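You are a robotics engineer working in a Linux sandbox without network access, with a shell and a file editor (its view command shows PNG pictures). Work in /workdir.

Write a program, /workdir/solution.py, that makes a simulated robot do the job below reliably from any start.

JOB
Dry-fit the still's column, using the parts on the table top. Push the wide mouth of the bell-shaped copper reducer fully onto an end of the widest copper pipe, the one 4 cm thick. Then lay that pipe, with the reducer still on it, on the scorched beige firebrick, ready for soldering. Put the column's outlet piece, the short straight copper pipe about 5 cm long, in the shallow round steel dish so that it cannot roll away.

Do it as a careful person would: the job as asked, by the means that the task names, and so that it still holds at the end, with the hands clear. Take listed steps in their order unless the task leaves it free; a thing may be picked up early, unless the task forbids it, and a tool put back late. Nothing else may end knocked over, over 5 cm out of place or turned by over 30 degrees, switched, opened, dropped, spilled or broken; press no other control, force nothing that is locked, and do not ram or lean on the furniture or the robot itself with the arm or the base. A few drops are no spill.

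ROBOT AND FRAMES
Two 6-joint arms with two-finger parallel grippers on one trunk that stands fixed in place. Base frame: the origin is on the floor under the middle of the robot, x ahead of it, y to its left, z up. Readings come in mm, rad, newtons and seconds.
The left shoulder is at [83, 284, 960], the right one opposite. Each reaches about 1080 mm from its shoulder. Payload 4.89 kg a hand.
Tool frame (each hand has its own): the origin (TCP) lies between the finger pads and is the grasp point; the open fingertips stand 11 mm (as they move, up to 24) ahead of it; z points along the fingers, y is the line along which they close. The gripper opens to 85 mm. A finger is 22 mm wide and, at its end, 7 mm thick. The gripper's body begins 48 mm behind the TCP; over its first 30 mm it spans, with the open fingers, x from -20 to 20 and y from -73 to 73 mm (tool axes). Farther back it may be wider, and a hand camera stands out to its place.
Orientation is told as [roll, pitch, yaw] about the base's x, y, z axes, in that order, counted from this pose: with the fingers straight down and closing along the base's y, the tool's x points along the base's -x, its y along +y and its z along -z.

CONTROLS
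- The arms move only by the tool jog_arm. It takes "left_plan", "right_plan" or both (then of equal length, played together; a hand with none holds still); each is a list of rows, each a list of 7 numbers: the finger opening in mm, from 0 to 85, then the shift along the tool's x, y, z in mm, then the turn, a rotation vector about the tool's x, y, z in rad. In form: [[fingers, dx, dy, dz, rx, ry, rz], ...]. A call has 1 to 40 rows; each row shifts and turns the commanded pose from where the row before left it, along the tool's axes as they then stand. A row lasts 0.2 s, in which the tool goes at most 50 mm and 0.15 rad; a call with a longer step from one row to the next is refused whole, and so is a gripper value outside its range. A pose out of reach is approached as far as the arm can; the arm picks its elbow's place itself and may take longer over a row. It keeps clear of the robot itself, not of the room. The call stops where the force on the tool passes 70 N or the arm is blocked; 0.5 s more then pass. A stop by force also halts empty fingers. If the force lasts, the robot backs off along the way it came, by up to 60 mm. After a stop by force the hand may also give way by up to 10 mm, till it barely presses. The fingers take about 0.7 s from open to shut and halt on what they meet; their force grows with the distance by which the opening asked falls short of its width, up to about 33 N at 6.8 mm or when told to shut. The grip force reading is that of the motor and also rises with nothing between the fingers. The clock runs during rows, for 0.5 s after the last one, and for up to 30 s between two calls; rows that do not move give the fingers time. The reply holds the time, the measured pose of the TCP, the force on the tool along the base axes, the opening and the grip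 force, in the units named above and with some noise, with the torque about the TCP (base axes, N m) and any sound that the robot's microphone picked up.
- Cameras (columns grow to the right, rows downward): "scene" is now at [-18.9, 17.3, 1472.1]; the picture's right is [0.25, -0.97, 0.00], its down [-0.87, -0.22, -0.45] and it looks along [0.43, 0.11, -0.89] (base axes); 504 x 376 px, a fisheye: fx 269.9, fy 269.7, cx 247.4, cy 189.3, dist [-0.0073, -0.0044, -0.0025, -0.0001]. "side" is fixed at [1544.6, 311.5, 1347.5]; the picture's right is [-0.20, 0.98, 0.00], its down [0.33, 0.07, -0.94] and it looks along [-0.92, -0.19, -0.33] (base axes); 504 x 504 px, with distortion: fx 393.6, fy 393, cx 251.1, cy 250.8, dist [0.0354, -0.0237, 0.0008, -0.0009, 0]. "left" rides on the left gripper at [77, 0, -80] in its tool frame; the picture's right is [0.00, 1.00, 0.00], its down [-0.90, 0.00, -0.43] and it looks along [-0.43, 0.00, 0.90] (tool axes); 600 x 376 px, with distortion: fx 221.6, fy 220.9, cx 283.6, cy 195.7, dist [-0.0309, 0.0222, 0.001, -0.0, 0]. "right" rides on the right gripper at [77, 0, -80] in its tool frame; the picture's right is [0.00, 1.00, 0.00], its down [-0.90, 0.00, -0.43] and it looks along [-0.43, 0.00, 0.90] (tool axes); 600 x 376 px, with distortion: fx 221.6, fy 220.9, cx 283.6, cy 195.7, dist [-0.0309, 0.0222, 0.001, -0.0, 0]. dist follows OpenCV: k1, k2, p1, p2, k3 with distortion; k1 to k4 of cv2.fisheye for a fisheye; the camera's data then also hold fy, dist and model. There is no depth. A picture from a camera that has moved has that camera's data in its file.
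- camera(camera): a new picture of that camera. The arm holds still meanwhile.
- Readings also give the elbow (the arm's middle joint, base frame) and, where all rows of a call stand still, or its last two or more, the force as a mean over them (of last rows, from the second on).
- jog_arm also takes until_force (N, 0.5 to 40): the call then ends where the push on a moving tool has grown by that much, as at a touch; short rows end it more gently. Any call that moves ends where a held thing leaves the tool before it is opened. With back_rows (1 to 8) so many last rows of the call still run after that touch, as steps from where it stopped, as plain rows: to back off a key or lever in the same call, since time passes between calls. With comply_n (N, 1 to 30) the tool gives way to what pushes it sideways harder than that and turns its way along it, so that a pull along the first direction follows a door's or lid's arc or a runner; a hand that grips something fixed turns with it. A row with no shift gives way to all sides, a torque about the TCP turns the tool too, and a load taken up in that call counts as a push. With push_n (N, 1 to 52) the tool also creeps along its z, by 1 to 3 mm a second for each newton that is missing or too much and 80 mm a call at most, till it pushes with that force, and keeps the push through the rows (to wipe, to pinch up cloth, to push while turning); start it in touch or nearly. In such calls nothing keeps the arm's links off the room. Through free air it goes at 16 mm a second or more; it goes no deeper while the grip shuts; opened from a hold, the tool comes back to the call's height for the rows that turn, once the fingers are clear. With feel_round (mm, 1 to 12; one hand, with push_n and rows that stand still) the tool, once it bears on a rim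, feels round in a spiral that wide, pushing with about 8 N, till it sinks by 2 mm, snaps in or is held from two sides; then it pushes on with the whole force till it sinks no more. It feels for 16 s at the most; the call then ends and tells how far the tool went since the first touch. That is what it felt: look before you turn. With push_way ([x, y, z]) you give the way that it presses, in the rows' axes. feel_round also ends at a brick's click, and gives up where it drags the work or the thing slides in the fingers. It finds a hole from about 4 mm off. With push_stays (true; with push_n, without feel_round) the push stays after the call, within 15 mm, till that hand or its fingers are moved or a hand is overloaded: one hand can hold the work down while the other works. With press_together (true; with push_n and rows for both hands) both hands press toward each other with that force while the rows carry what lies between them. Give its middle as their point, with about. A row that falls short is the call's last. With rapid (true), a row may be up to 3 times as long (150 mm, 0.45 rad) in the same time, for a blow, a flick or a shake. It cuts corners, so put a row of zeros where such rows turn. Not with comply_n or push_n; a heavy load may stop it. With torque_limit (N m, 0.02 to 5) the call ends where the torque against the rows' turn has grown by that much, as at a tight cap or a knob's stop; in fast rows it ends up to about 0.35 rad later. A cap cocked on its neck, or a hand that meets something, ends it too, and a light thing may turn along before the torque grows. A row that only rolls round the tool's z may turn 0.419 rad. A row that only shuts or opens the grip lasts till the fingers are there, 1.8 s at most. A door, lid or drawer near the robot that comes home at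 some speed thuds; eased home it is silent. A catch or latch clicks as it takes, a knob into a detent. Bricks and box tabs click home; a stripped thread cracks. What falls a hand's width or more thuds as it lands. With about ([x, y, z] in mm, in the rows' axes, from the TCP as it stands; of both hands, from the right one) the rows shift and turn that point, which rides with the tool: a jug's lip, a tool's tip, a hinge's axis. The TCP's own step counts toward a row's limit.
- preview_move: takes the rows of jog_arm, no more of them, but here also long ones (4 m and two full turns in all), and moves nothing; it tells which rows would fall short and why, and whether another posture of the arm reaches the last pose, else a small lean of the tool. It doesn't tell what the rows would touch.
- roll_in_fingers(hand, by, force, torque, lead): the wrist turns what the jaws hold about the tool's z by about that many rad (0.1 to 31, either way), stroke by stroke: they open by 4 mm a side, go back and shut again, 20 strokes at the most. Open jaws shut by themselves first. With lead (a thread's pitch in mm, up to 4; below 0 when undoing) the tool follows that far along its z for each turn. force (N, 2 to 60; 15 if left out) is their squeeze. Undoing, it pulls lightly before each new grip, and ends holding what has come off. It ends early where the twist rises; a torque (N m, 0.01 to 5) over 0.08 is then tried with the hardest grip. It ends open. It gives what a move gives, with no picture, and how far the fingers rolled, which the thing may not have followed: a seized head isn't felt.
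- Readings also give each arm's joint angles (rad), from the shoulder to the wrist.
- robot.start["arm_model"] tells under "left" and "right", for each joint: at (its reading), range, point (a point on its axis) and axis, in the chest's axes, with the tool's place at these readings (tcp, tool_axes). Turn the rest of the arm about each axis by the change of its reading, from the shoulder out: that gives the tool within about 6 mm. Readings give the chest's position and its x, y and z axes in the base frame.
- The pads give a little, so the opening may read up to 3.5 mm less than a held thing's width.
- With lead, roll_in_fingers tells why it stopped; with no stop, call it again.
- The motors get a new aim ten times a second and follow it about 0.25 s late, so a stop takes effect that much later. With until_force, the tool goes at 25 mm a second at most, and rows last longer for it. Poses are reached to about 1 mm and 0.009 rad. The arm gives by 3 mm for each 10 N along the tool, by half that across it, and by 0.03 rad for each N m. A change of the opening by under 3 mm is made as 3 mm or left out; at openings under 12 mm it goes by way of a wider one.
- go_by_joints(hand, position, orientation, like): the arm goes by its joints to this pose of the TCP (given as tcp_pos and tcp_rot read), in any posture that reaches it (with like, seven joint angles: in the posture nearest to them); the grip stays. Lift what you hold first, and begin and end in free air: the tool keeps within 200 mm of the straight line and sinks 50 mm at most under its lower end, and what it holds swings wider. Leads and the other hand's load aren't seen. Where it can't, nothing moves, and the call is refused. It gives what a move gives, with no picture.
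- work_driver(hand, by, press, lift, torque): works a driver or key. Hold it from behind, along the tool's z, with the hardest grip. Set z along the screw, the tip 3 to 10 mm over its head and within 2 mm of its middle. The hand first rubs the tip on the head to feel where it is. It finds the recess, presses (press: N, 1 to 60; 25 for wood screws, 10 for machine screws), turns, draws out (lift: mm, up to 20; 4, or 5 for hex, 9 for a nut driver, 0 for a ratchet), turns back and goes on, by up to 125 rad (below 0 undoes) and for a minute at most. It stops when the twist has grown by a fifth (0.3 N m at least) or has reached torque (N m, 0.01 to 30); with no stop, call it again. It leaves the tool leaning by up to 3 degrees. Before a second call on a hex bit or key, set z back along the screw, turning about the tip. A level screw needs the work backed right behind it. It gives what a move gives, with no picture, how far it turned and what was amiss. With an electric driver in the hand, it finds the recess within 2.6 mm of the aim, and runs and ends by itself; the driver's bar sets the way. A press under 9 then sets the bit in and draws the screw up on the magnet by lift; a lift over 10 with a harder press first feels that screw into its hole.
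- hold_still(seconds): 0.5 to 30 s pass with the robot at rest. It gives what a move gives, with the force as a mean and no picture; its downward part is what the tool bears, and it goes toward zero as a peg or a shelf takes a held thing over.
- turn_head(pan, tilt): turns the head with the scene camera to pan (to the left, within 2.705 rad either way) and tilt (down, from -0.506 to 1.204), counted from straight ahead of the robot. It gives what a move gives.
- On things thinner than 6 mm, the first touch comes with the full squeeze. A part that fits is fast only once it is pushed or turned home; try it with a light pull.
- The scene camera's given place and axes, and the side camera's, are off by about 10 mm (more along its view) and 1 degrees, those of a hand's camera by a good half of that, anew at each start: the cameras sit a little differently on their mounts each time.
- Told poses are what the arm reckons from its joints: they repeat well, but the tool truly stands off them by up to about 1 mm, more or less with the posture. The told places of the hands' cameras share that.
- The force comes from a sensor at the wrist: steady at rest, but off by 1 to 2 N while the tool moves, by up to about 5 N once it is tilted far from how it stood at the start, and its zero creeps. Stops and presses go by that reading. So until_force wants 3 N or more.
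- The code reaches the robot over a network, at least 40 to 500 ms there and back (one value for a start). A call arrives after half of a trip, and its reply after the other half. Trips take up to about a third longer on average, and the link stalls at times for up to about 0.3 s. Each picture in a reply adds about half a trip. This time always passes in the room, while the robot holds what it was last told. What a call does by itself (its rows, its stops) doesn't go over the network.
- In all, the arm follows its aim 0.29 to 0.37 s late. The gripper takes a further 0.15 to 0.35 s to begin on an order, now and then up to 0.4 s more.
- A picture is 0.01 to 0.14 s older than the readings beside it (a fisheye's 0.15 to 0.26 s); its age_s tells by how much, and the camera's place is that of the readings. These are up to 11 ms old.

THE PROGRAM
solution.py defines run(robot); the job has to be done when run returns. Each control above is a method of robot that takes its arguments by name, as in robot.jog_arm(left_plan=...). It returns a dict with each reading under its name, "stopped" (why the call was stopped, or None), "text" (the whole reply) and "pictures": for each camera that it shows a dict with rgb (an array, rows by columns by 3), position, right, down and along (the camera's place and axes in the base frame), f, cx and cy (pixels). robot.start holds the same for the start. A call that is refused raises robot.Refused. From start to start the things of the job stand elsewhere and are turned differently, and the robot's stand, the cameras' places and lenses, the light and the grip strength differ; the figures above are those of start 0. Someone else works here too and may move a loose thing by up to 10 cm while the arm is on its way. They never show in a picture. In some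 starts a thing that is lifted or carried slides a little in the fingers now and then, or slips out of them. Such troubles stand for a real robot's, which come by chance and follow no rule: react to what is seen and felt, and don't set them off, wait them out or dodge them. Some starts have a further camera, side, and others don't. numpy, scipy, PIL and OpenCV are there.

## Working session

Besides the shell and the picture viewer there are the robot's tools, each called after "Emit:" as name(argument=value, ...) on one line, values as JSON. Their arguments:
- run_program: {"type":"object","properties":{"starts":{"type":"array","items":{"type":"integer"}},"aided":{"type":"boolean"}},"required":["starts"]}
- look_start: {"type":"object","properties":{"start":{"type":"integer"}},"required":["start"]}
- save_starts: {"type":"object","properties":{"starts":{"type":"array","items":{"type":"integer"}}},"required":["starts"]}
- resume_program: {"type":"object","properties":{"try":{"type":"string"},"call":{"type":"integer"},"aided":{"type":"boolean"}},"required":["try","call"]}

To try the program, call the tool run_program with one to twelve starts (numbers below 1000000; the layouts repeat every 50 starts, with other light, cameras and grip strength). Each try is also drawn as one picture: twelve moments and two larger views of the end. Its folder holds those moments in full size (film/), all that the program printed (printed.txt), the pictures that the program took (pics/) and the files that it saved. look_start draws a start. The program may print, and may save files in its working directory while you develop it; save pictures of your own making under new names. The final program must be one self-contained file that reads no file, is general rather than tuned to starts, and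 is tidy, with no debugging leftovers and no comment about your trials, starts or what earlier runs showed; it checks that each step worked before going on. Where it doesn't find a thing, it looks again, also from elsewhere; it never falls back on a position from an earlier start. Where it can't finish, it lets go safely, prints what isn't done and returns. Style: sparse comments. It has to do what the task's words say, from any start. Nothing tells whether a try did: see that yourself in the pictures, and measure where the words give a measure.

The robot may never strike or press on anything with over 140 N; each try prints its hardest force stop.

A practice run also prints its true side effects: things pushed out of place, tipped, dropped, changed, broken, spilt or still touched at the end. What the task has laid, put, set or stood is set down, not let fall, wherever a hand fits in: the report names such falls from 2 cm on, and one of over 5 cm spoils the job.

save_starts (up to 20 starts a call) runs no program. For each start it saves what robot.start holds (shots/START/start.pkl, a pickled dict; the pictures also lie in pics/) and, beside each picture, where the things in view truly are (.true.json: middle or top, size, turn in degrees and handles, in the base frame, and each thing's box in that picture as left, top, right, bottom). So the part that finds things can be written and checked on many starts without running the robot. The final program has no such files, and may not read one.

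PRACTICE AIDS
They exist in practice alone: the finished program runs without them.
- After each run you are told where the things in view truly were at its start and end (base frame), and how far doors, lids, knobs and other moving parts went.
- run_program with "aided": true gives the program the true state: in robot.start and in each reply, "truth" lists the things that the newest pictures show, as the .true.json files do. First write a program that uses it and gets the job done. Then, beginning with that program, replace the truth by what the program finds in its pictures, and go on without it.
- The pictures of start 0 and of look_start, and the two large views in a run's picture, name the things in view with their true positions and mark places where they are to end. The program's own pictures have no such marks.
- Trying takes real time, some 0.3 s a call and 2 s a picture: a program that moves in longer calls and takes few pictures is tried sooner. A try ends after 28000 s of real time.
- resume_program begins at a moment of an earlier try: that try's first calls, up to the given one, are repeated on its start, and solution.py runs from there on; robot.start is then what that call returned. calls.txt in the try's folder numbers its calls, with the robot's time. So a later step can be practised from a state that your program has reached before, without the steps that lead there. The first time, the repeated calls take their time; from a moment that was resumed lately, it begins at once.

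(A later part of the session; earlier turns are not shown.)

```bash
cd /workdir; cat src/d_job.py; cat tmp/inj8.py; cat build.sh
```

```text
# ---------------------------------------------------------------- the job

OVERVIEW, CRUISE = 190., 170.       # a free hand's TCP over the table
CLEARANCE = 58.                     # a load's underside over the table
SAG = 42.                           # more for the long pipe, whose end sinks if it slides in the fingers
FARTHEST_JOINT = 700.               # so far ahead, both arms still have reach to spare for pushing
PIPE_LEAN, REDUCER_LEAN = 0.26, 0.12
HOOK = np.radians(18)
GIVE, HOLDER_GIVE = 0.66, 0.38      # mm for each newton between the hands: both arms together, the held pipe alone


def nearest_way(pose, yaw):
    return pose if np.cos(pose[3] - yaw) >= 0 else turned_round(pose)


def distance_to_axis(point, pose, reach):
    offset, axis = point - pose[:3], axis_of(pose)
    return np.linalg.norm(offset - np.clip(offset @ axis, -reach, reach) * axis)


class Job:
    def __init__(self, robot):
        self.body = Body(robot)
        self.pipe, self.reducer, self.column = Pipe(), Reducer(), Column()
        self.outlet, self.brick, self.dish = Outlet(), Brick(), Dish()
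        self.top = min(arm.position[2] for arm in self.body.arms)
        self.table = self.top - CRUISE
        self.origins = {}
        self.joined = False
        self.laid = set()
        self.holder = self.fitter = self.station = None

    # ---- finding things

    def sweep(self, xs, z):
        """Pictures from both free hands, row by row."""
        shots = {arm: [] for arm in self.body.arms if not arm.load}
        for arm in shots:
            self.rise(arm)
            arm.opening = 85.
        for row, x in enumerate(xs):
            for y in (150, -150)[::1 if row % 2 else -1]:
                self.body.jog({arm: arm.rows_to(np.array([x, 300 * arm.side + y, z]), upright(0), 45) for arm in shots})
                for arm in shots:
                    shots[arm].append(arm.shoot())
        return shots

    @staticmethod
    def room_views(shots):
        return [arm.room_view(shot) for arm in shots for shot in shots[arm]]

    def survey(self):
        shots = self.sweep([480, 660], self.top)
        for arm in shots:
            arm.calibrate(shots[arm])
        self.table = table_height(self.room_views(shots), 600, self.top - 100)
        drop = min(self.table + OVERVIEW - self.top, 0)
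        if self.body.jog({arm: arm.rows_to(arm.position + drop * UP, upright(0), 5) for arm in shots}, until_force=10):
            self.table = self.top - CRUISE
            raise Trouble('the table is higher than it looked')
        for arm, more in self.sweep([780, 600], self.table + OVERVIEW).items():
            shots[arm] += more
            arm.calibrate(shots[arm])
        views = self.room_views(shots)
        self.table = table_height(views, self.table - 30, self.table + 31)
        for thing in (self.pipe, self.reducer, self.outlet, self.brick, self.dish):
            thing.pose, *thing.leads = [pose for _, pose in thing.search(views, self.table)[:5]]

    def arm_for(self, thing):
        return self.body.left if thing.pose[1] > 0 else self.body.right

    def facing(self, arm, thing, pose):
        """The hand's yaw for looking at a thing and for grasping it."""
        if abs(pose[4]) > 1:
            return arm.yaw() if arm.load else arm.heading(pose[:3])
        if thing is self.reducer:
            return arm.workable(pose[:3], pose[3] + np.pi)
        if thing is self.outlet:
            return nearest_way(pose, arm.heading(pose[:3]))[3]
        return nearest_way(pose, arm.yaw() if arm.load else -arm.side * np.pi / 4)[3]

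    def inspect(self, arm, thing, pose, stands):
        self.make_way(arm, pose)
        yaw = self.facing(arm, thing, pose)
        centre, level = pose[:3], upright(yaw)
        if thing is self.column:
            centre = shifted(pose, 20)[:3] - 20 * direction(yaw)
        elif thing is self.outlet and self.dish.overhangs(pose):
            centre = centre + 55 * unit(self.dish.offset(pose))
        near_side = 1 if (arm.position - centre) @ level[:, 1] > 0 else -1
        views = []
        for ahead, aside, height in stands:
            axes = arm.placing(np.r_[centre, yaw + np.pi - arm.hold[3], 0])[1] if arm.load else level
            self.travel(arm, arm.drawn_in(centre + level @ [-ahead, near_side * aside, -height], axes), axes)
            views.append(arm.look())
        return views

    def guesses(self, arm, thing):
        """Where a thing may be: where it seemed to be, then around there, then anywhere on the table."""
        last = thing.pose.copy()
        if thing.fell:
            last[2], last[4] = self.table + thing.rests[0][0], 0
            arm.grip(thing.width + 16)
            self.rise(arm)
            arm.opening = 85.
        else:
            yield last
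        lifts = (0, 14, 32) if thing.width else (0,)
        if arm.serves(last):
            height = thing.stands[-1][2] if arm.load else self.table + CRUISE - last[2]
            around = [(ahead, aside, height) for ahead, aside in ((-60, 90), (120, 90), (120, -90), (-60, -90))]
            views = self.inspect(arm, thing, last, around)
            yield from [pose for _, pose in thing.search(views, self.table, last[:2] - 260, last[:2] + 260, lifts)[:2]]
        if not arm.load:
            yield from thing.leads
            views = self.room_views(self.sweep([450, 600, 780], self.table + OVERVIEW))
            yield from [pose for _, pose in thing.search(views, self.table, lifts=lifts)[:4]]

    def locate(self, arm, thing):
        """Finds a thing anew from close by."""
        for guess in self.guesses(arm, thing):
            for _ in range(3):
                if not arm.serves(guess):
                    break
                views = self.inspect(arm, thing, guess, thing.stands)
                certainty, pose = thing.settle(views, guess, self.table)
                if certainty < thing.sure:
                    lifts = (0, max(guess[2] - self.table - thing.rests[0][0], 0))
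                    other = thing.search(views, self.table, guess[:2] - 140, guess[:2] + 140, lifts)[0]
                    if other[0] >= thing.sure or certainty < 0.7 * thing.sure:
                        certainty, pose = other
                if certainty < 0.7 * thing.sure:
                    break
                aimed = np.linalg.norm(pose[:3] - guess[:3]) < 25
                expected = thing is self.outlet and thing in self.laid and self.dish.holds(pose)
                guess = pose
                if aimed and (expected or certainty >= thing.sure):
                    thing.pose, thing.leads, thing.fell = pose, [], False
                    return
        raise Trouble(f'the {thing.name} was not found')

    @staticmethod
    def still_there(arm, thing):
        views = [arm.look()]
        pose = refine(views, thing.held, thing.pose, np.array(thing.spread) / 2, (1,), np.array([2, 2, 2, 0.05, 0.05]))
        if isinstance(thing, Pipe) and thing.has_slid(views, pose):
            return False
        return match(views, thing.held, pose)[0] > 0.24 and np.linalg.norm(pose[:3] - thing.pose[:3]) < 6

    # ---- moving things

    def safe_height(self, arm):
        if not arm.load:
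            return self.table + CRUISE
        underside = self.table + CLEARANCE + SAG * arm.load.heavy
        return underside + arm.load.width / 2 + arm.position[2] - arm.load_pose()[2]

    def rise(self, arm):
        """Goes up to a safe height; a load that hangs askew is brought level."""
        position, axes, climb_by = arm.position, arm.axes, self.safe_height(arm) - arm.position[2]
        askew = arm.load and 0.08 < abs(arm.load_pose()[4]) < 1
        if askew:
            position, axes = arm.placing(arm.load_pose() * [1, 1, 1, 1, 0])
        elif climb_by > 90:
            arm.shift(70 * UP, 20)
        if askew or climb_by > 8:
            arm.move(arm.drawn_in(position + max(climb_by, 0) * UP, axes), axes)

    def travel(self, arm, position, axes, within=10.):
        """Goes to a pose, by way of a safe height if it is far."""
        turn = Rot.from_matrix(arm.axes.T @ axes).magnitude()
        if np.linalg.norm((position - arm.position)[:2]) > (10 if arm.load else 190) or turn > 0.6:
            self.rise(arm)
            if position[2] < self.safe_height(arm) - 8:
                arm.move(arm.drawn_in(np.r_[position[:2], self.safe_height(arm)], axes), axes)
        arm.move(position, axes, within)

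    def carry(self, arm, pose, within=10.):
        self.travel(arm, *arm.placing(pose), within)

    def park(self, arm, aside=430):
        place = np.array([540, aside * arm.side, self.table + OVERVIEW])
        if not arm.load and np.linalg.norm(arm.position - place) > 15:
            self.travel(arm, place, upright(0))

    def make_way(self, arm, pose):
        """Takes the other hand and its load away from a pose at which this one has to work."""
        other, way = arm.other, arm.other.side
        aside = way * pose[1] + 330
        if not other.load:
            self.park(other, max(aside, 430))
        elif way * other.position[1] > aside - 50:
            return
        elif other is self.holder:
            self.hold_pipe_end_at(way * max(aside - 160, 0))
        else:
            held = other.load_pose()
            self.carry(other, np.r_[held[0], way * aside, held[2:]])

    def grasp_for(self, arm, thing):
        """The hand's position and axes for taking a thing, with the pads' ends clear of what it lies on."""
        pose = thing.pose
        yaw = self.facing(arm, thing, pose)
        if thing is self.reducer and pose[4] < -1:
            position, lean = pose[:3] - 6 * UP, -0.5
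        elif thing is self.reducer:
            position, lean = shifted(pose, 17)[:3] + 2 * UP, pose[4] - REDUCER_LEAN
        elif thing is self.outlet:
            position, lean = pose[:3] + (fingertip(thing.width) - 5.3) * UP, 0
        elif thing is self.pipe:
            position, lean = shifted(pose, thing.balance)[:3] + 5 * UP, -PIPE_LEAN - pose[4]
        else:
            position, lean = shifted(pose, thing.balance)[:3] + 4 * UP, -nearest_way(pose, yaw)[4]
        return position, arm.leaned_in(position + 45 * UP, upright(yaw, lean))

    def pick(self, arm, thing):
        for room, side in ((16, 0), (16, 0), (12, 1), (9, 0), (9, -1)):
            self.locate(arm, thing)
            if thing is self.outlet and (side or self.dish.overhangs(thing.pose)):
                if self.take_by_ends(arm, side or 1):
                    return
                continue
            if thing.either_way:
                thing.pose = nearest_way(thing.pose, self.facing(arm, thing, thing.pose))
            position, axes = self.grasp_for(arm, thing)
            arm.opening = thing.width + room
            if isinstance(thing, Pipe) and self.hemmed_in(thing, thing.balance):
                self.swing_clear(arm, thing)
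                continue
            self.travel(arm, position + 45 * UP, axes, 1.5)
            if not self.still_there(arm, thing):
                continue
            if not arm.feel_to(position, 5) and self.still_there(arm, thing) and self.lift(arm, thing):
                return
            arm.shift(55 * UP, 15)
        raise Trouble(f'the {thing.name} could not be picked up')

    def take_by_ends(self, arm, side):
        """Takes the short pipe when something lies along it, slanting in from one side (1: away from the dish)."""
        thing, opening = self.outlet, 2 * OUTLET_HALF + 14
        away = direction(thing.pose[3] + np.pi / 2)
        away *= side * np.copysign(1, away @ self.dish.offset(thing.pose))
        yaw = nearest_way(pose_of(thing.pose[:3], away), arm.heading(thing.pose[:3]))[3]
        axes = upright(yaw, 0.4 * direction(yaw) @ away)
        position = thing.pose[:3] + 5 * away - fingertip(2 * OUTLET_HALF) * axes[:, 2]
        arm.opening = opening
        self.travel(arm, position - 50 * axes[:, 2], axes, 1.5)
        if not arm.feel_to(position, 5):
            arm.grip(0)
            if abs(arm.gap - 2 * OUTLET_HALF) < 3:
                self.origins[thing] = thing.pose
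                arm.take(thing)
            else:
                arm.grip(opening)
        arm.shift(-50 * axes[:, 2])
        return arm.load is thing

    def hemmed_in(self, pipe, along):
        """Whether the brick stands where a finger would take the pipe."""
        point, axes = shifted(pipe.pose, along)[:3], frame(axis_of(pipe.pose), UP)
        fingers = point + grid((-12, 12), (-PIPE_R - 20, PIPE_R + 20), [0]) @ axes.T
        beside = point[2] < self.table + 2 * BRICK_HALF[2] + 12 and self.brick.distance(point) > 0
        return beside and min(self.brick.distance(finger) for finger in fingers) < 1

    def swing_clear(self, arm, pipe):
        """Takes a pipe that lies against the brick by a part that sticks out, and swings it away."""
        places = [s for s in range(-144, 145, 6) if not self.hemmed_in(pipe, s)]
        if not places:
            raise Trouble(f'the firebrick leaves no room to take the {pipe.name}')
        along = min(places, key=lambda s: abs(s - pipe.balance))
        position = shifted(pipe.pose, along)[:3] + 4 * UP
        pivot = shifted(pipe.pose, np.copysign(PIPE_HALF, pipe.balance - along))[:3]
        swing = np.cross(UP, position - pivot)
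        turn = Rot.from_rotvec(np.copysign(0.2, swing @ (pipe.pose[:3] - self.brick.pose[:3])) * UP)
        self.travel(arm, position + 45 * UP, upright(self.facing(arm, pipe, pipe.pose)), 1.5)
        if not arm.feel_to(position, 5):
            arm.grip(0)
            arm.shift(2 * UP)
            arm.move(pivot + turn.apply(arm.position - pivot), turn.as_matrix() @ arm.axes, step=5)
            arm.shift(-2 * UP)
            arm.grip(pipe.width + 16)
            pipe.pose = pose_of(pivot + turn.apply(pipe.pose[:3] - pivot), turn.apply(axis_of(pipe.pose)))
        arm.shift(55 * UP, 15)

    def lift(self, arm, thing):
        """Shuts the fingers and lifts; lets go again unless the thing is held, and held near its balance."""
        opening, position = arm.opening, arm.position
        arm.rest()
        twist = arm.read('ft_torque')
        arm.grip(0)
        if abs(arm.gap - thing.width + 0.5) < 3:
            self.origins[thing] = thing.pose
            arm.take(thing)
            arm.shift(10 * UP, 5)
            arm.rest()
            if not thing.heavy or abs((arm.read('ft_torque') - twist) @ arm.axes[:, 1]) < 0.2:
                self.rise(arm)
                if not thing.heavy or arm.holds_level():
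                    return True
            arm.feel_to(position, 5)
            arm.let_go(fell=True)
        arm.grip(opening)
        return False

    def set_down(self, arm, pose):
        """Lowers the load until what is under it bears it, then lets go and withdraws."""
        thing = arm.load
        self.carry(arm, pose + np.r_[14 * UP, 0, 0], 3)
        borne = arm.rest()[2]
        lowest = arm.position - 36 * UP
        for _ in range(2):
            if not arm.feel_to(lowest, 3.5):
                raise Trouble(f'nothing took the weight of the {thing.name}')
            if thing.heavy or arm.load_pose()[2] < pose[2] + 3:
                break
        for _ in range(10):
            if not thing.heavy or arm.rest()[2] - borne > 0.6 * thing.weight:
                break
            arm.shift(-1.5 * UP)
        arm.let_go()
        arm.grip(arm.gap + 16)
        arm.shift(60 * UP, 15)

    def put_back(self, arm):
        if arm.load:
            self.make_way(arm, self.origins[arm.load])
            self.set_down(arm, self.origins[arm.load])

    # ---- the joint

    def finger_room(self, arm, thing, other):
        position, axes = self.grasp_for(arm, thing)
        fingers = [position + way * (thing.width / 2 + 14) * axes[:, 1] for way in (-1, 1)]
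        return min(distance_to_axis(finger, other.pose, other.reach) for finger in fingers) - other.width / 2

    def hold_pipe_end_at(self, y):
        end = np.array([self.station, y, self.table + CLEARANCE + PIPE_R, self.fitter.side * np.pi / 2, 0])
        self.carry(self.holder, shifted(end, -PIPE_HALF), 4)

    def take_pipe(self):
        self.pick(self.holder, self.pipe)
        under = self.origins[self.pipe][2] - PIPE_R
        if abs(under - self.table) < 5:
            self.table = under

    def take_reducer(self):
        self.pick(self.fitter, self.reducer)
        if self.origins[self.reducer][4] < -1:
            self.tip_over()

    def tip_over(self):
        """Lays a reducer that stood on its mouth on its side."""
        arm, pose = self.fitter, self.origins[self.reducer]
        arm.move(np.r_[pose[:2], self.table + 60], upright(arm.yaw(), 0.5))
        arm.feel_to(arm.position - 45 * UP, 3.5)
        arm.let_go(fell=True)
        arm.grip(self.reducer.width + 20)
        arm.shift(60 * UP, 15)

    def bring_mouth(self, mouth, out, within=10.):
        self.fitter.move(*self.fitter.placing(pose_of(mouth + REDUCER_HALF * out, -out)), within)

    def find_pipe_end(self, views):
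        """The middle of the held pipe's free end, and the way out of it."""
        pose = self.holder.load_pose()
        axes, end = frame(axis_of(pose), UP), shifted(pose, PIPE_HALF)[:3]

        def ends(errors):
            middles = pose[:3] + errors[:, 3:] @ axes[:, 1:].T
            return pose_of(end + errors[:, :3] @ axes.T, end + errors[:, :3] @ axes.T - middles)

        def merit(errors, level):
            return match(views, PIPE_END, ends(errors), level) - 0.01 * ((errors[:, 3:] / 2.5) ** 2).sum(1)

        errors = grid(range(-20, 21, 2), range(-12, 13, 2), range(-26, 27, 2), [0], [0])
        error = errors[np.argmax(merit(errors, 2))]
        for level, spread in ((2, 1.5), (1, 0.8), (0, 0.5)):
            error = climb(lambda tried: merit(tried, level), error, spread * np.array([1, 1, 1, 2, 2]))
        found = ends(error[None])[0]
        if match(views, PIPE_END, found)[0] < 0.28:
            self.put_back(self.holder)
            raise Trouble('the end of the held pipe was not found')
        self.pipe.pose = shifted(found, -PIPE_HALF)
        self.holder.take(self.pipe)
        if not 2 < self.holder.hold[0] < 29:
            self.put_back(self.holder)
            raise Trouble('the pipe was held too far from its balance')
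        return found[:3], axis_of(found)

    def line_up(self):
        """Shows the reducer to the pipe's end from both sides and from straight ahead, and measures both."""
        holder, fitter = self.holder, self.fitter
        for arm in (holder, fitter):
            if not arm.see_load(arm.shoot()) or arm.hold[2] > 14:
                self.put_back(arm)
                raise Trouble(f'the {arm.name} hand had a poor hold')
        pose = holder.load_pose()
        end, out = shifted(pose, PIPE_HALF)[:3], axis_of(pose)
        across = unit(np.cross(out, UP))
        across *= np.sign((fitter.position - end) @ across)
        self.carry(fitter, pose_of(end + (50 + REDUCER_HALF) * out + 35 * across + 8 * UP, -out))
        views = [fitter.look()]
        self.bring_mouth(end + 50 * out - 35 * across + 8 * UP, out)
        views.append(fitter.look())
        end, out = self.find_pipe_end(views)
        self.bring_mouth(end + 32 * out, out)
        shot = fitter.shoot()
        if not fitter.see_load(shot):
            raise Trouble('the reducer was not seen in the fingers')
        return self.find_pipe_end(views + [fitter.room_view(shot)] * 2)

    def depth(self, end, out):
        return (end - shifted(self.fitter.load_pose(), REDUCER_HALF)[:3]) @ out

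    def hook_on(self, end, out, side):
        """Starts the mouth on the pipe: slanted, one lip past the rim and drawn against it, then swung straight."""
        arm = self.fitter
        across = side * unit(np.cross(out, UP))
        swing = HOOK * np.cross(across, out)
        slant = Rot.from_rotvec(swing)
        for depth in (-12, -1):
            mouth = end - PIPE_R * across + slant.apply((PIPE_R - 6) * across - depth * out)
            self.bring_mouth(mouth, slant.apply(out), 1.2)
        free, mouth = arm.rest(), shifted(arm.hold, REDUCER_HALF)[:3]
        arm.press(4, -out, [STILL] * 7, mouth)
        arm.press(4, -out, [[*across @ arm.axes * 10 / 14, 0, 0, 0]] * 14 + [STILL] * 4, mouth)
        arm.press(5, -out, [[*across @ arm.axes * -3 / 16, *-swing @ arm.axes / 16]] * 16 + [STILL] * 6, mouth)
        if self.depth(end, out) > 6:
            arm.press(8, -out, [STILL] * 10)
        return self.depth(end, out) - HOLDER_GIVE * (arm.force - free) @ out > 6

    def easing(self, out, joint, free, untwisted):
        """Rows that give way to the sideways force and the bending at the joint, which would make it bind."""
        arm = self.fitter
        force = arm.force - free
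        bending = arm.read('ft_torque') - untwisted - np.cross(arm.axes @ joint / 1000, force)
        sideways = np.eye(3) - np.outer(out, out)
        shift, turn = 0.4 * sideways @ force.clip(-5, 5), 0.05 * sideways @ bending.clip(-0.7, 0.7)
        return [[*shift @ arm.axes / 4, *turn @ arm.axes / 4]] * 4 + [STILL] * 5

    def push_home(self, end, out, free, untwisted):
        """Pushes harder step by step until the joint snaps, then tries it with a light pull."""
        arm = self.fitter
        joint = shifted(arm.hold, REDUCER_HALF - SOCKET / 2)[:3]
        for force in (10, 16, 23, 23, 23, 24, 26, 29):
            arm.press(force, -out, self.easing(out, joint, free, untwisted), joint)
            pushed = (arm.force - free) @ out
            depth = self.depth(end, out) - HOLDER_GIVE * pushed
            if self.body.snapped or (force > 20 and not SOCKET / 2 < depth < SOCKET + 8):
                break
        if not self.body.snapped:
            return False
        pulled = -pushed
        for _ in range(3):
            if pulled < 4:
                arm.shift(GIVE * (5.5 - pulled) * out, 3)
                pulled = (free - arm.rest()) @ out
        arm.shift(-GIVE * max(pulled, 0) * out, 2)
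        return self.body.snapped and pulled > 3

    def fit_reducer(self):
        holder, fitter = self.holder, self.fitter
        self.hold_pipe_end_at(0)
        for side, lift in ((1, 0), (-1, 0), (1, 2.5), (-1, -2.5)):
            end, out = self.line_up()
            free, untwisted = fitter.rest(), fitter.read('ft_torque')
            self.body.snapped = False
            try:
                if self.hook_on(end + lift * UP, out, side * fitter.side):
                    self.joined = self.push_home(end, out, free, untwisted)
            finally:
                if fitter.load and not self.joined:
                    fitter.shift(max(self.depth(end, out) + 25, 0) * out, 4)
            if self.joined:
                holder.load, self.origins[self.column] = self.column, self.origins[self.pipe]
                fitter.let_go()
                fitter.grip(self.reducer.width + 18)
                fitter.shift(30 * out + 65 * UP, 15)
                return
        for arm in (fitter, holder):
            self.put_back(arm)
        raise Trouble('the reducer would not go onto the pipe')

    # ---- the three steps

    def join(self):
        if self.holder is None:
            self.holder = self.arm_for(self.brick)
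            self.fitter = self.holder.other
            self.station = min(self.pipe.pose[0], FARTHEST_JOINT)
        while not (self.holder.load and self.fitter.load):
            crowded = not (self.holder.load or self.fitter.load) and (
                self.finger_room(self.holder, self.pipe, self.reducer)
                < min(15, self.finger_room(self.fitter, self.reducer, self.pipe)))
            if self.holder.load or crowded:
                self.take_reducer()
            else:
                self.take_pipe()
        self.fit_reducer()

    def lay_column(self):
        arm = self.holder
        if self.column not in self.laid:
            if not arm.load:
                self.pick(arm, self.column)
            arm.look()
            self.locate(arm, self.brick)
            target = shifted(nearest_way(self.brick.pose, arm.load_pose()[3]), 3)
            self.set_down(arm, target + np.r_[(BRICK_HALF[2] + PIPE_R) * UP, 0, 0])
            self.laid.add(self.column)
        self.locate(arm, self.column)
        brick = self.brick.pose
        along, across, height = (self.column.pose[:3] - brick[:3]) @ frame(axis_of(brick), UP)
        tipped = abs(self.column.pose[4]) > 0.06
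        if tipped or abs(along) > 45 or abs(across) > 32 or abs(height - BRICK_HALF[2] - PIPE_R) > 8:
            self.laid.remove(self.column)
            raise Trouble('the pipe does not lie well on the firebrick')

    def stow_outlet(self):
        arm = self.arm_for(self.dish)
        if self.outlet not in self.laid and not arm.load:
            try:
                self.pick(arm, self.outlet)
            except Trouble:
                if self.outlet.fell or not self.dish.holds(self.outlet.pose):
                    raise
        if arm.load:
            self.locate(arm, self.dish)
            self.set_down(arm, np.r_[self.dish.pose[:3] + (DISH_FLOOR + OUTLET_R) * UP, arm.load_pose()[3], 0])
            self.laid.add(self.outlet)
        self.locate(arm, self.outlet)
        if not self.dish.holds(self.outlet.pose):
            self.laid.discard(self.outlet)
            raise Trouble('the short pipe does not lie in the dish')

    # ---- running

    def free_hands(self):
        for arm in self.body.arms:
            try:
                self.put_back(arm)
            except Trouble:
                if arm.load:
                    self.retry(lambda: arm.feel_to(np.r_[arm.position[:2], self.table], 4), 1)
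                    arm.load = None
                    self.retry(lambda: arm.grip(min(arm.gap + 20, 85)), 1)
            self.retry(lambda: self.park(arm), 2)

    @staticmethod
    def retry(step, tries):
        """Runs a step until it works; returns what went wrong last, if it never did."""
        reason = None
        for _ in range(tries):
            try:
                step()
                return None
            except (Trouble, ValueError) as trouble:
                reason = str(trouble)
        return reason

    def run(self):
        steps = (('push the reducer onto the wide pipe', self.join),
                 ('lay the pipe with the reducer on the firebrick', self.lay_column),
                 ('put the short pipe in the dish', self.stow_outlet))
        blind = self.retry(self.survey, 2)
        undone = []
        for words, step in steps:
            if blind or (step == self.lay_column and not self.joined):
                reason = blind or 'the reducer is not on the pipe'
            else:
                reason = self.retry(step, 9)
            if reason:
                undone.append(f'Not done: {words} ({reason}).')
                self.free_hands()
        self.free_hands()
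        print('\n'.join(undone) or 'Done.')


def run(robot):
    Job(robot).run()


# ---- fault injection (dev only): lets a load go in mid-carry, once per thing
_jog = Body.jog
FAULT = {}
def _inj(self, plans, **options):
    if not FAULT:
        rng = np.random.default_rng(int(abs(sum(self.robot.start['left_joint angles']) + 3 * sum(self.robot.start['right_joint angles'])) * 1e4))
        FAULT.update({'pipe with the reducer': rng.uniform(270, 560), 'short pipe': rng.uniform(30, 450)})
        say('faults', FAULT)
    for arm, rows in plans.items():
        if arm.load and not options and FAULT.get(arm.load.name, -1) > 0:
            name = arm.load.name
            for i, row in enumerate(rows):
                FAULT[name] -= np.linalg.norm(row[:3])
                if FAULT[name] <= 0:
                    plan = [[float(v) for v in (0, *r)] for r in rows[:i + 1]][-40:]
                    self.robot.jog_arm(**{f'{arm.name}_plan': plan})
                    r = self.robot.jog_arm(**{f'{arm.name}_plan': [[arm.load.width + 25, 0, 0, 0, 0, 0, 0]] * 5})
                    say('TROUBLE injected', name, r[f'{arm.name}_tcp_pos'])
                    return _jog(self, {arm: [STILL]})
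    return _jog(self, plans, **options)
Body.jog = _inj
#!/bin/bash
cd /workdir
cat src/a_vision.py src/b_things.py src/c_arms.py src/d_job.py > core.py
if [ "$1" = final ]; then cp core.py solution.py; else cat core.py src/z_dev.py $1 > solution.py; fi
python3 -c "import core"
```

```bash
cd /workdir; awk '$1>=225 && $1<=485' runs/037_start162/log.txt | cut -c1-190; ls runs/037_start162; cat runs/037_start162/printed.txt | tail -20
```

```text
 226.1    46 press -> None 10 [651.1, -10.8, 970.9] F [1.9, 8.7, -0.3] T [-0.22, -0.09, 0.09]
 226.1    46 depth -> 29.19 
 228.8    46 press -> None 16 [652.4, -13.2, 970.8] F [0.9, 14.7, -0.1] T [-0.16, -0.03, 0.02]
 228.8    46 depth -> 31.61 
 231.6    46 heard: snap
 231.6    46 press -> None 23 [652.7, -16.4, 970.4] F [0.6, 20.4, 0.3] T [-0.18, -0.08, 0.03]
 231.6    46 depth -> 34.81 
 235.0    46 rest left -> [1.2, -4.7, -1.7] Ty -0.158
 236.4    46 push_home [651.92, 2.77, 968.83] [0.0, 1.0, -0.0] [-0.5, 0.1, -0.7] [-0.05, -0.04, 0.0] -> True 
 239.9    46 join -> None 
 239.9    46   shot 39 right [653.6, -141.1, 973.1]
 239.9    46 see_load right -> True [11.3, -0.2, 2.2, -180.0, 15.6]
 251.5    46   shot 40 right [645.3, -371.4, 1015.3]
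 251.5    46 see_load right -> True [11.3, -0.2, 2.4, -180.0, 15.6]
 251.5    46 TROUBLE injected pipe with the reducer [645.7, -453.2, 1015.5]
 258.4    46 heard: pop
 258.4    46 TROUBLE in locate the pipe with the reducer slipped out of the fingers
 261.5    46 heard: snap
 263.0    46 heard: pop
 263.0    46   shot 41 right [555.7, -522.8, 1059.0]
 265.4    46   shot 42 right [555.2, -343.7, 1057.9]
 267.7    46   shot 43 right [735.8, -344.0, 1060.2]
 270.1    46   shot 44 right [734.9, -523.5, 1059.0]
 270.1    50 search -> ((0.27,[628.8, -396.8, 908.4, 90.7, 2.2]),(0.19,[641.8, -403.4, 935.3, 92.0, 4.8])) pipe with the reducer
 275.5    50   shot 45 right [689.6, -440.7, 1049.0]
 280.4    50   shot 46 right [577.3, -247.1, 1049.3]
 282.3    50   shot 47 right [628.7, -347.3, 1029.5]
 282.3    50 settle pipe with the reducer 0.20 [628.7, -401.2, 909.0, 91.7, 1.4] [0.28, 0.37, 0.13, 0.21] red 0.13
 282.3    52 search -> ((0.27,[641.6, -396.8, 908.1, -85.0, -2.0]),(0.14,[626.2, -436.1, 911.2, 87.7, 2.6])) pipe with the reducer
 282.3    52 locate right pipe with the reducer -> None [641.6, -396.8, 908.1, -85.0, -2.0]
 289.0    52 stop stopped in row 5 (right hand): the force on the tool changed by as muc
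 289.0    52 feel_to right [650.95, -504.29, 908.38] 5 -> True [651.3, -503.9, 949.4] F [-0.7, 0.1, 3.1]
 290.8    52 swing_clear right pipe with the reducer -> None 
 292.1    52   shot 48 right [589.0, -487.3, 1047.6]
 298.8    52   shot 49 right [681.9, -281.6, 1047.6]
 300.7    53   shot 50 right [640.5, -387.2, 1028.4]
 300.7    53 settle pipe with the reducer 0.09 [633.3, -408.0, 911.3, -83.8, -2.3] [0.14, 0.18, 0.11, 0.05] red 0.06
 300.7    55 search -> ((0.27,[682.1, -406.3, 907.9, -72.8, -1.9]),(0.16,[713.2, -435.2, 912.6, 115.4, 1.8])) pipe with the reducer
 304.9    55   shot 51 right [650.3, -505.6, 1046.7]
 310.7    55   shot 52 right [696.8, -286.9, 1047.1]
 312.8    55   shot 53 right [679.1, -395.9, 1027.4]
 312.8    55 settle pipe with the reducer 0.34 [710.3, -405.0, 910.5, -62.5, -2.1] [0.44, 0.54, 0.43, 0.23] red 0.13
 315.9    55   shot 54 right [696.5, -507.5, 1049.6]
 320.9    55   shot 55 right [703.9, -284.8, 1049.8]
 322.8    55   shot 56 right [705.7, -396.2, 1029.8]
 322.8    56 settle pipe with the reducer 0.33 [710.4, -406.4, 909.6, -63.2, -2.7] [0.41, 0.52, 0.28, 0.25] red 0.13
 322.8    56 locate right pipe with the reducer -> None [710.4, -406.4, 909.6, -63.2, -2.7]
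 325.2    56   shot 57 right [720.9, -428.5, 958.2]
 325.2    56 has_slid 18 0.006
 325.2    56 still_there right pipe with the reducer -> True 
 329.8    56 feel_to right [721.63, -428.64, 912.43] 5 -> False [721.2, -429.3, 911.7] F [-0.3, -0.4, 1.0]
 329.8    56   shot 58 right [721.2, -429.3, 911.7]
 329.8    56 has_slid 94 0.012
 329.8    56 still_there right pipe with the reducer -> True 
 331.5    56 rest right -> [-0.3, -0.5, 1.0] Ty -0.013
 336.8    56 rest right -> [-0.7, 0.2, -3.4] Ty 0.206
 337.7    56 stop stopped in row 1 (right hand): the force on the tool changed by as muc
 337.7    56 feel_to right [721.2, -429.3, 911.7] 5 -> True [722.0, -429.9, 916.3] F [-0.2, -0.1, -6.0]
 339.9    56 lift right pipe with the reducer -> False gap 57.7 gf 0.1 F [-0.2, 0.0, 0.8] T [-0.01, -0.04, -0.01]
 345.7    56   shot 59 right [675.2, -536.5, 1058.5]
 348.1    56   shot 60 right [594.9, -376.4, 1058.9]
 350.6    56   shot 61 right [755.6, -294.4, 1058.3]
 353.0    56   shot 62 right [837.6, -456.1, 1059.2]
 353.0    60 search -> ((0.38,[719.3, -409.3, 910.5, 119.0, 1.4]),(0.13,[725.4, -456.0, 941.5, 118.2, -0.2])) pipe with the reducer
 359.0    60   shot 63 right [793.3, -419.6, 1050.2]
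 363.8    60   shot 64 right [603.5, -302.2, 1051.7]
 365.9    60   shot 65 right [694.0, -366.1, 1031.4]
 365.9    61 settle pipe with the reducer 0.40 [719.0, -409.4, 911.0, 118.9, 1.2] [0.46, 0.55, 0.33, 0.4] red 0.13
 365.9    61 locate right pipe with the reducer -> None [719.0, -409.4, 911.0, 118.9, 1.2]
 368.2    61   shot 66 right [707.3, -387.1, 960.7]
 368.2    61 has_slid 6 0.000
 368.2    61 still_there right pipe with the reducer -> True 
 372.8    61 feel_to right [706.86, -387.56, 915.53] 5 -> False [707.6, -387.7, 915.6] F [-0.1, -0.1, 1.5]
 372.8    61   shot 67 right [707.6, -387.7, 915.6]
 372.8    61 has_slid 22 0.000
 372.8    61 still_there right pipe with the reducer -> True 
 374.5    61 rest right -> [0.1, -0.2, 1.5] Ty 0.027
 379.7    61 rest right -> [-1.0, -0.4, -4.9] Ty 0.024
 381.8    61   shot 68 right [708.0, -387.6, 1015.6]
 381.8    61 see_load right -> True [24.1, -0.1, 10.1, -180.0, 2.4]
 381.8    61 holds_level right -> True [719.6, -408.5, 1005.0, 118.8, -1.2]
 381.8    61 lift right pipe with the reducer -> True gap 40.3 gf 33.2 F [-1.3, -0.2, -4.9] T [0.13, -0.36, -0.2]
 381.8    61 pick right pipe with the reducer -> None 
 381.8    61   shot 69 right [708.0, -387.6, 1015.6]
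 381.8    61 see_load right -> True [24.1, -0.1, 10.9, -180.0, 2.5]
 384.8    61 heard: thud
 384.8    61 TROUBLE in locate the pipe with the reducer slipped out of the fingers
 389.8    61   shot 70 right [556.1, -455.0, 1058.7]
 392.1    61   shot 71 right [555.5, -275.7, 1059.2]
 395.4    61   shot 72 right [735.6, -275.7, 1058.8]
 398.6    61   shot 73 right [737.1, -454.7, 1059.6]
 398.6    66 search -> ((0.31,[676.0, -402.1, 912.3, 106.3, 0.2]),(0.14,[696.4, -461.8, 908.2, 105.5, -1.1])) pipe with the reducer
 404.6    66   shot 74 right [745.9, -428.0, 1052.5]
 407.2    66   shot 75 right [585.5, -272.2, 1052.7]
 409.3    66   shot 76 right [662.1, -354.7, 1032.2]
 409.3    66 settle pipe with the reducer 0.38 [684.4, -403.1, 911.2, 109.2, 1.2] [0.44, 0.55, 0.32, 0.36] red 0.13
 409.3    66 locate right pipe with the reducer -> None [684.4, -403.1, 911.2, 109.2, 1.2]
 411.2    66   shot 77 right [676.1, -379.2, 961.1]
 411.2    66 has_slid 8 0.000
 411.2    66 still_there right pipe with the reducer -> True 
 415.8    66 feel_to right [676.2, -379.46, 915.76] 5 -> False [676.0, -379.5, 915.8] F [-0.6, -0.2, 1.5]
 415.8    66   shot 78 right [676.0, -379.5, 915.8]
 415.8    66 has_slid -14 0.000
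 415.8    66 still_there right pipe with the reducer -> True 
 417.6    66 rest right -> [-0.5, -0.3, 1.6] Ty 0.033
 423.0    66 rest right -> [-1.1, -0.8, -5.0] Ty 0.005
 426.1    66   shot 79 right [676.4, -379.4, 1014.9]
 426.1    66 see_load right -> True [24.9, -0.1, 11.6, -179.9, 2.5]
 426.1    66 holds_level right -> True [684.7, -402.6, 1002.8, 109.5, -1.4]
 426.1    66 lift right pipe with the reducer -> True gap 40.3 gf 33.6 F [0.0, -0.6, -5.2] T [0.11, -0.19, -0.21]
 426.1    66 pick right pipe with the reducer -> None 
 426.1    66   shot 80 right [676.4, -379.4, 1014.9]
 426.1    66 see_load right -> True [24.9, -0.1, 11.7, -180.0, 2.6]
 428.8    66   shot 81 right [645.9, -371.1, 1015.8]
 428.8    66 see_load right -> True [24.9, -0.1, 13.9, -180.1, 1.6]
 434.3    67   shot 82 right [646.8, -480.7, 1015.9]
 434.3    67 see_load right -> True [24.9, -0.1, 20.0, -180.1, 0.9]
 440.9    67   shot 83 right [526.0, -410.1, 1016.8]
 440.9    67 see_load right -> True [24.9, -0.2, 24.0, -180.2, 1.5]
 440.9    67 settle firebrick 0.40 [549.2, -429.7, 906.6, 90.5, 0.0] [0.43, 0.38, 0.44, 0.46] red 0.00
 440.9    67 locate right firebrick -> None [549.2, -429.7, 906.6, 90.5, 0.0]
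 444.6    67 TROUBLE in set_down the pipe with the reducer slipped out of the fingers
 449.4    67   shot 84 right [459.8, -487.2, 1059.7]
 452.0    67   shot 85 right [457.8, -306.7, 1058.1]
 454.4    67   shot 86 right [638.6, -305.8, 1059.3]
 456.7    67   shot 87 right [639.9, -486.2, 1060.0]
 456.7    72 search -> ((0.22,[508.3, -479.4, 931.6, -89.6, -0.2]),(0.21,[542.8, -400.8, 938.3, 87.9, 4.7])) pipe with the reducer
 463.0    72   shot 88 right [568.5, -564.2, 1071.8]
 465.6    72   shot 89 right [458.3, -369.0, 1071.5]
 467.7    72   shot 90 right [507.8, -469.8, 1051.6]
 467.7    72 settle pipe with the reducer 0.15 [513.6, -496.4, 923.8, -90.0, 1.7] [0.24, 0.34, 0.13, 0.06] red 0.12
 467.7    74 search -> ((0.23,[559.6, -390.8, 923.9, 90.2, -1.0]),(0.19,[587.7, -390.6, 911.7, 89.5, 0.8])) pipe with the reducer
 471.8    74   shot 91 right [499.6, -435.5, 1063.1]
 474.5    74   shot 92 right [610.2, -241.3, 1063.5]
 476.6    74   shot 93 right [559.1, -340.9, 1043.7]
 476.6    75 settle pipe with the reducer 0.14 [554.0, -402.4, 927.8, 89.7, 4.6] [0.3, 0.35, -0.02, 0.3] red 0.13
 476.6    77 search -> ((0.20,[555.1, -370.0, 940.6, -89.8, -0.7]),(0.19,[557.8, -388.2, 909.2, 89.6, -3.2])) pipe with the reducer
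 481.4    77   shot 94 right [615.8, -454.3, 1080.1]
 484.1    77   shot 95 right [504.2, -260.4, 1080.2]
calls.txt
film
film.png
log.txt
pics
printed.txt
rec.pkl
solution.py
TROUBLE 163.2 line_up the right hand had a poor hold
TROUBLE 258.4 locate the pipe with the reducer slipped out of the fingers
TROUBLE 384.8 locate the pipe with the reducer slipped out of the fingers
TROUBLE 444.6 set_down the pipe with the reducer slipped out of the fingers
TROUBLE 684.0 locate the short pipe slipped out of the fingers
Done.
```

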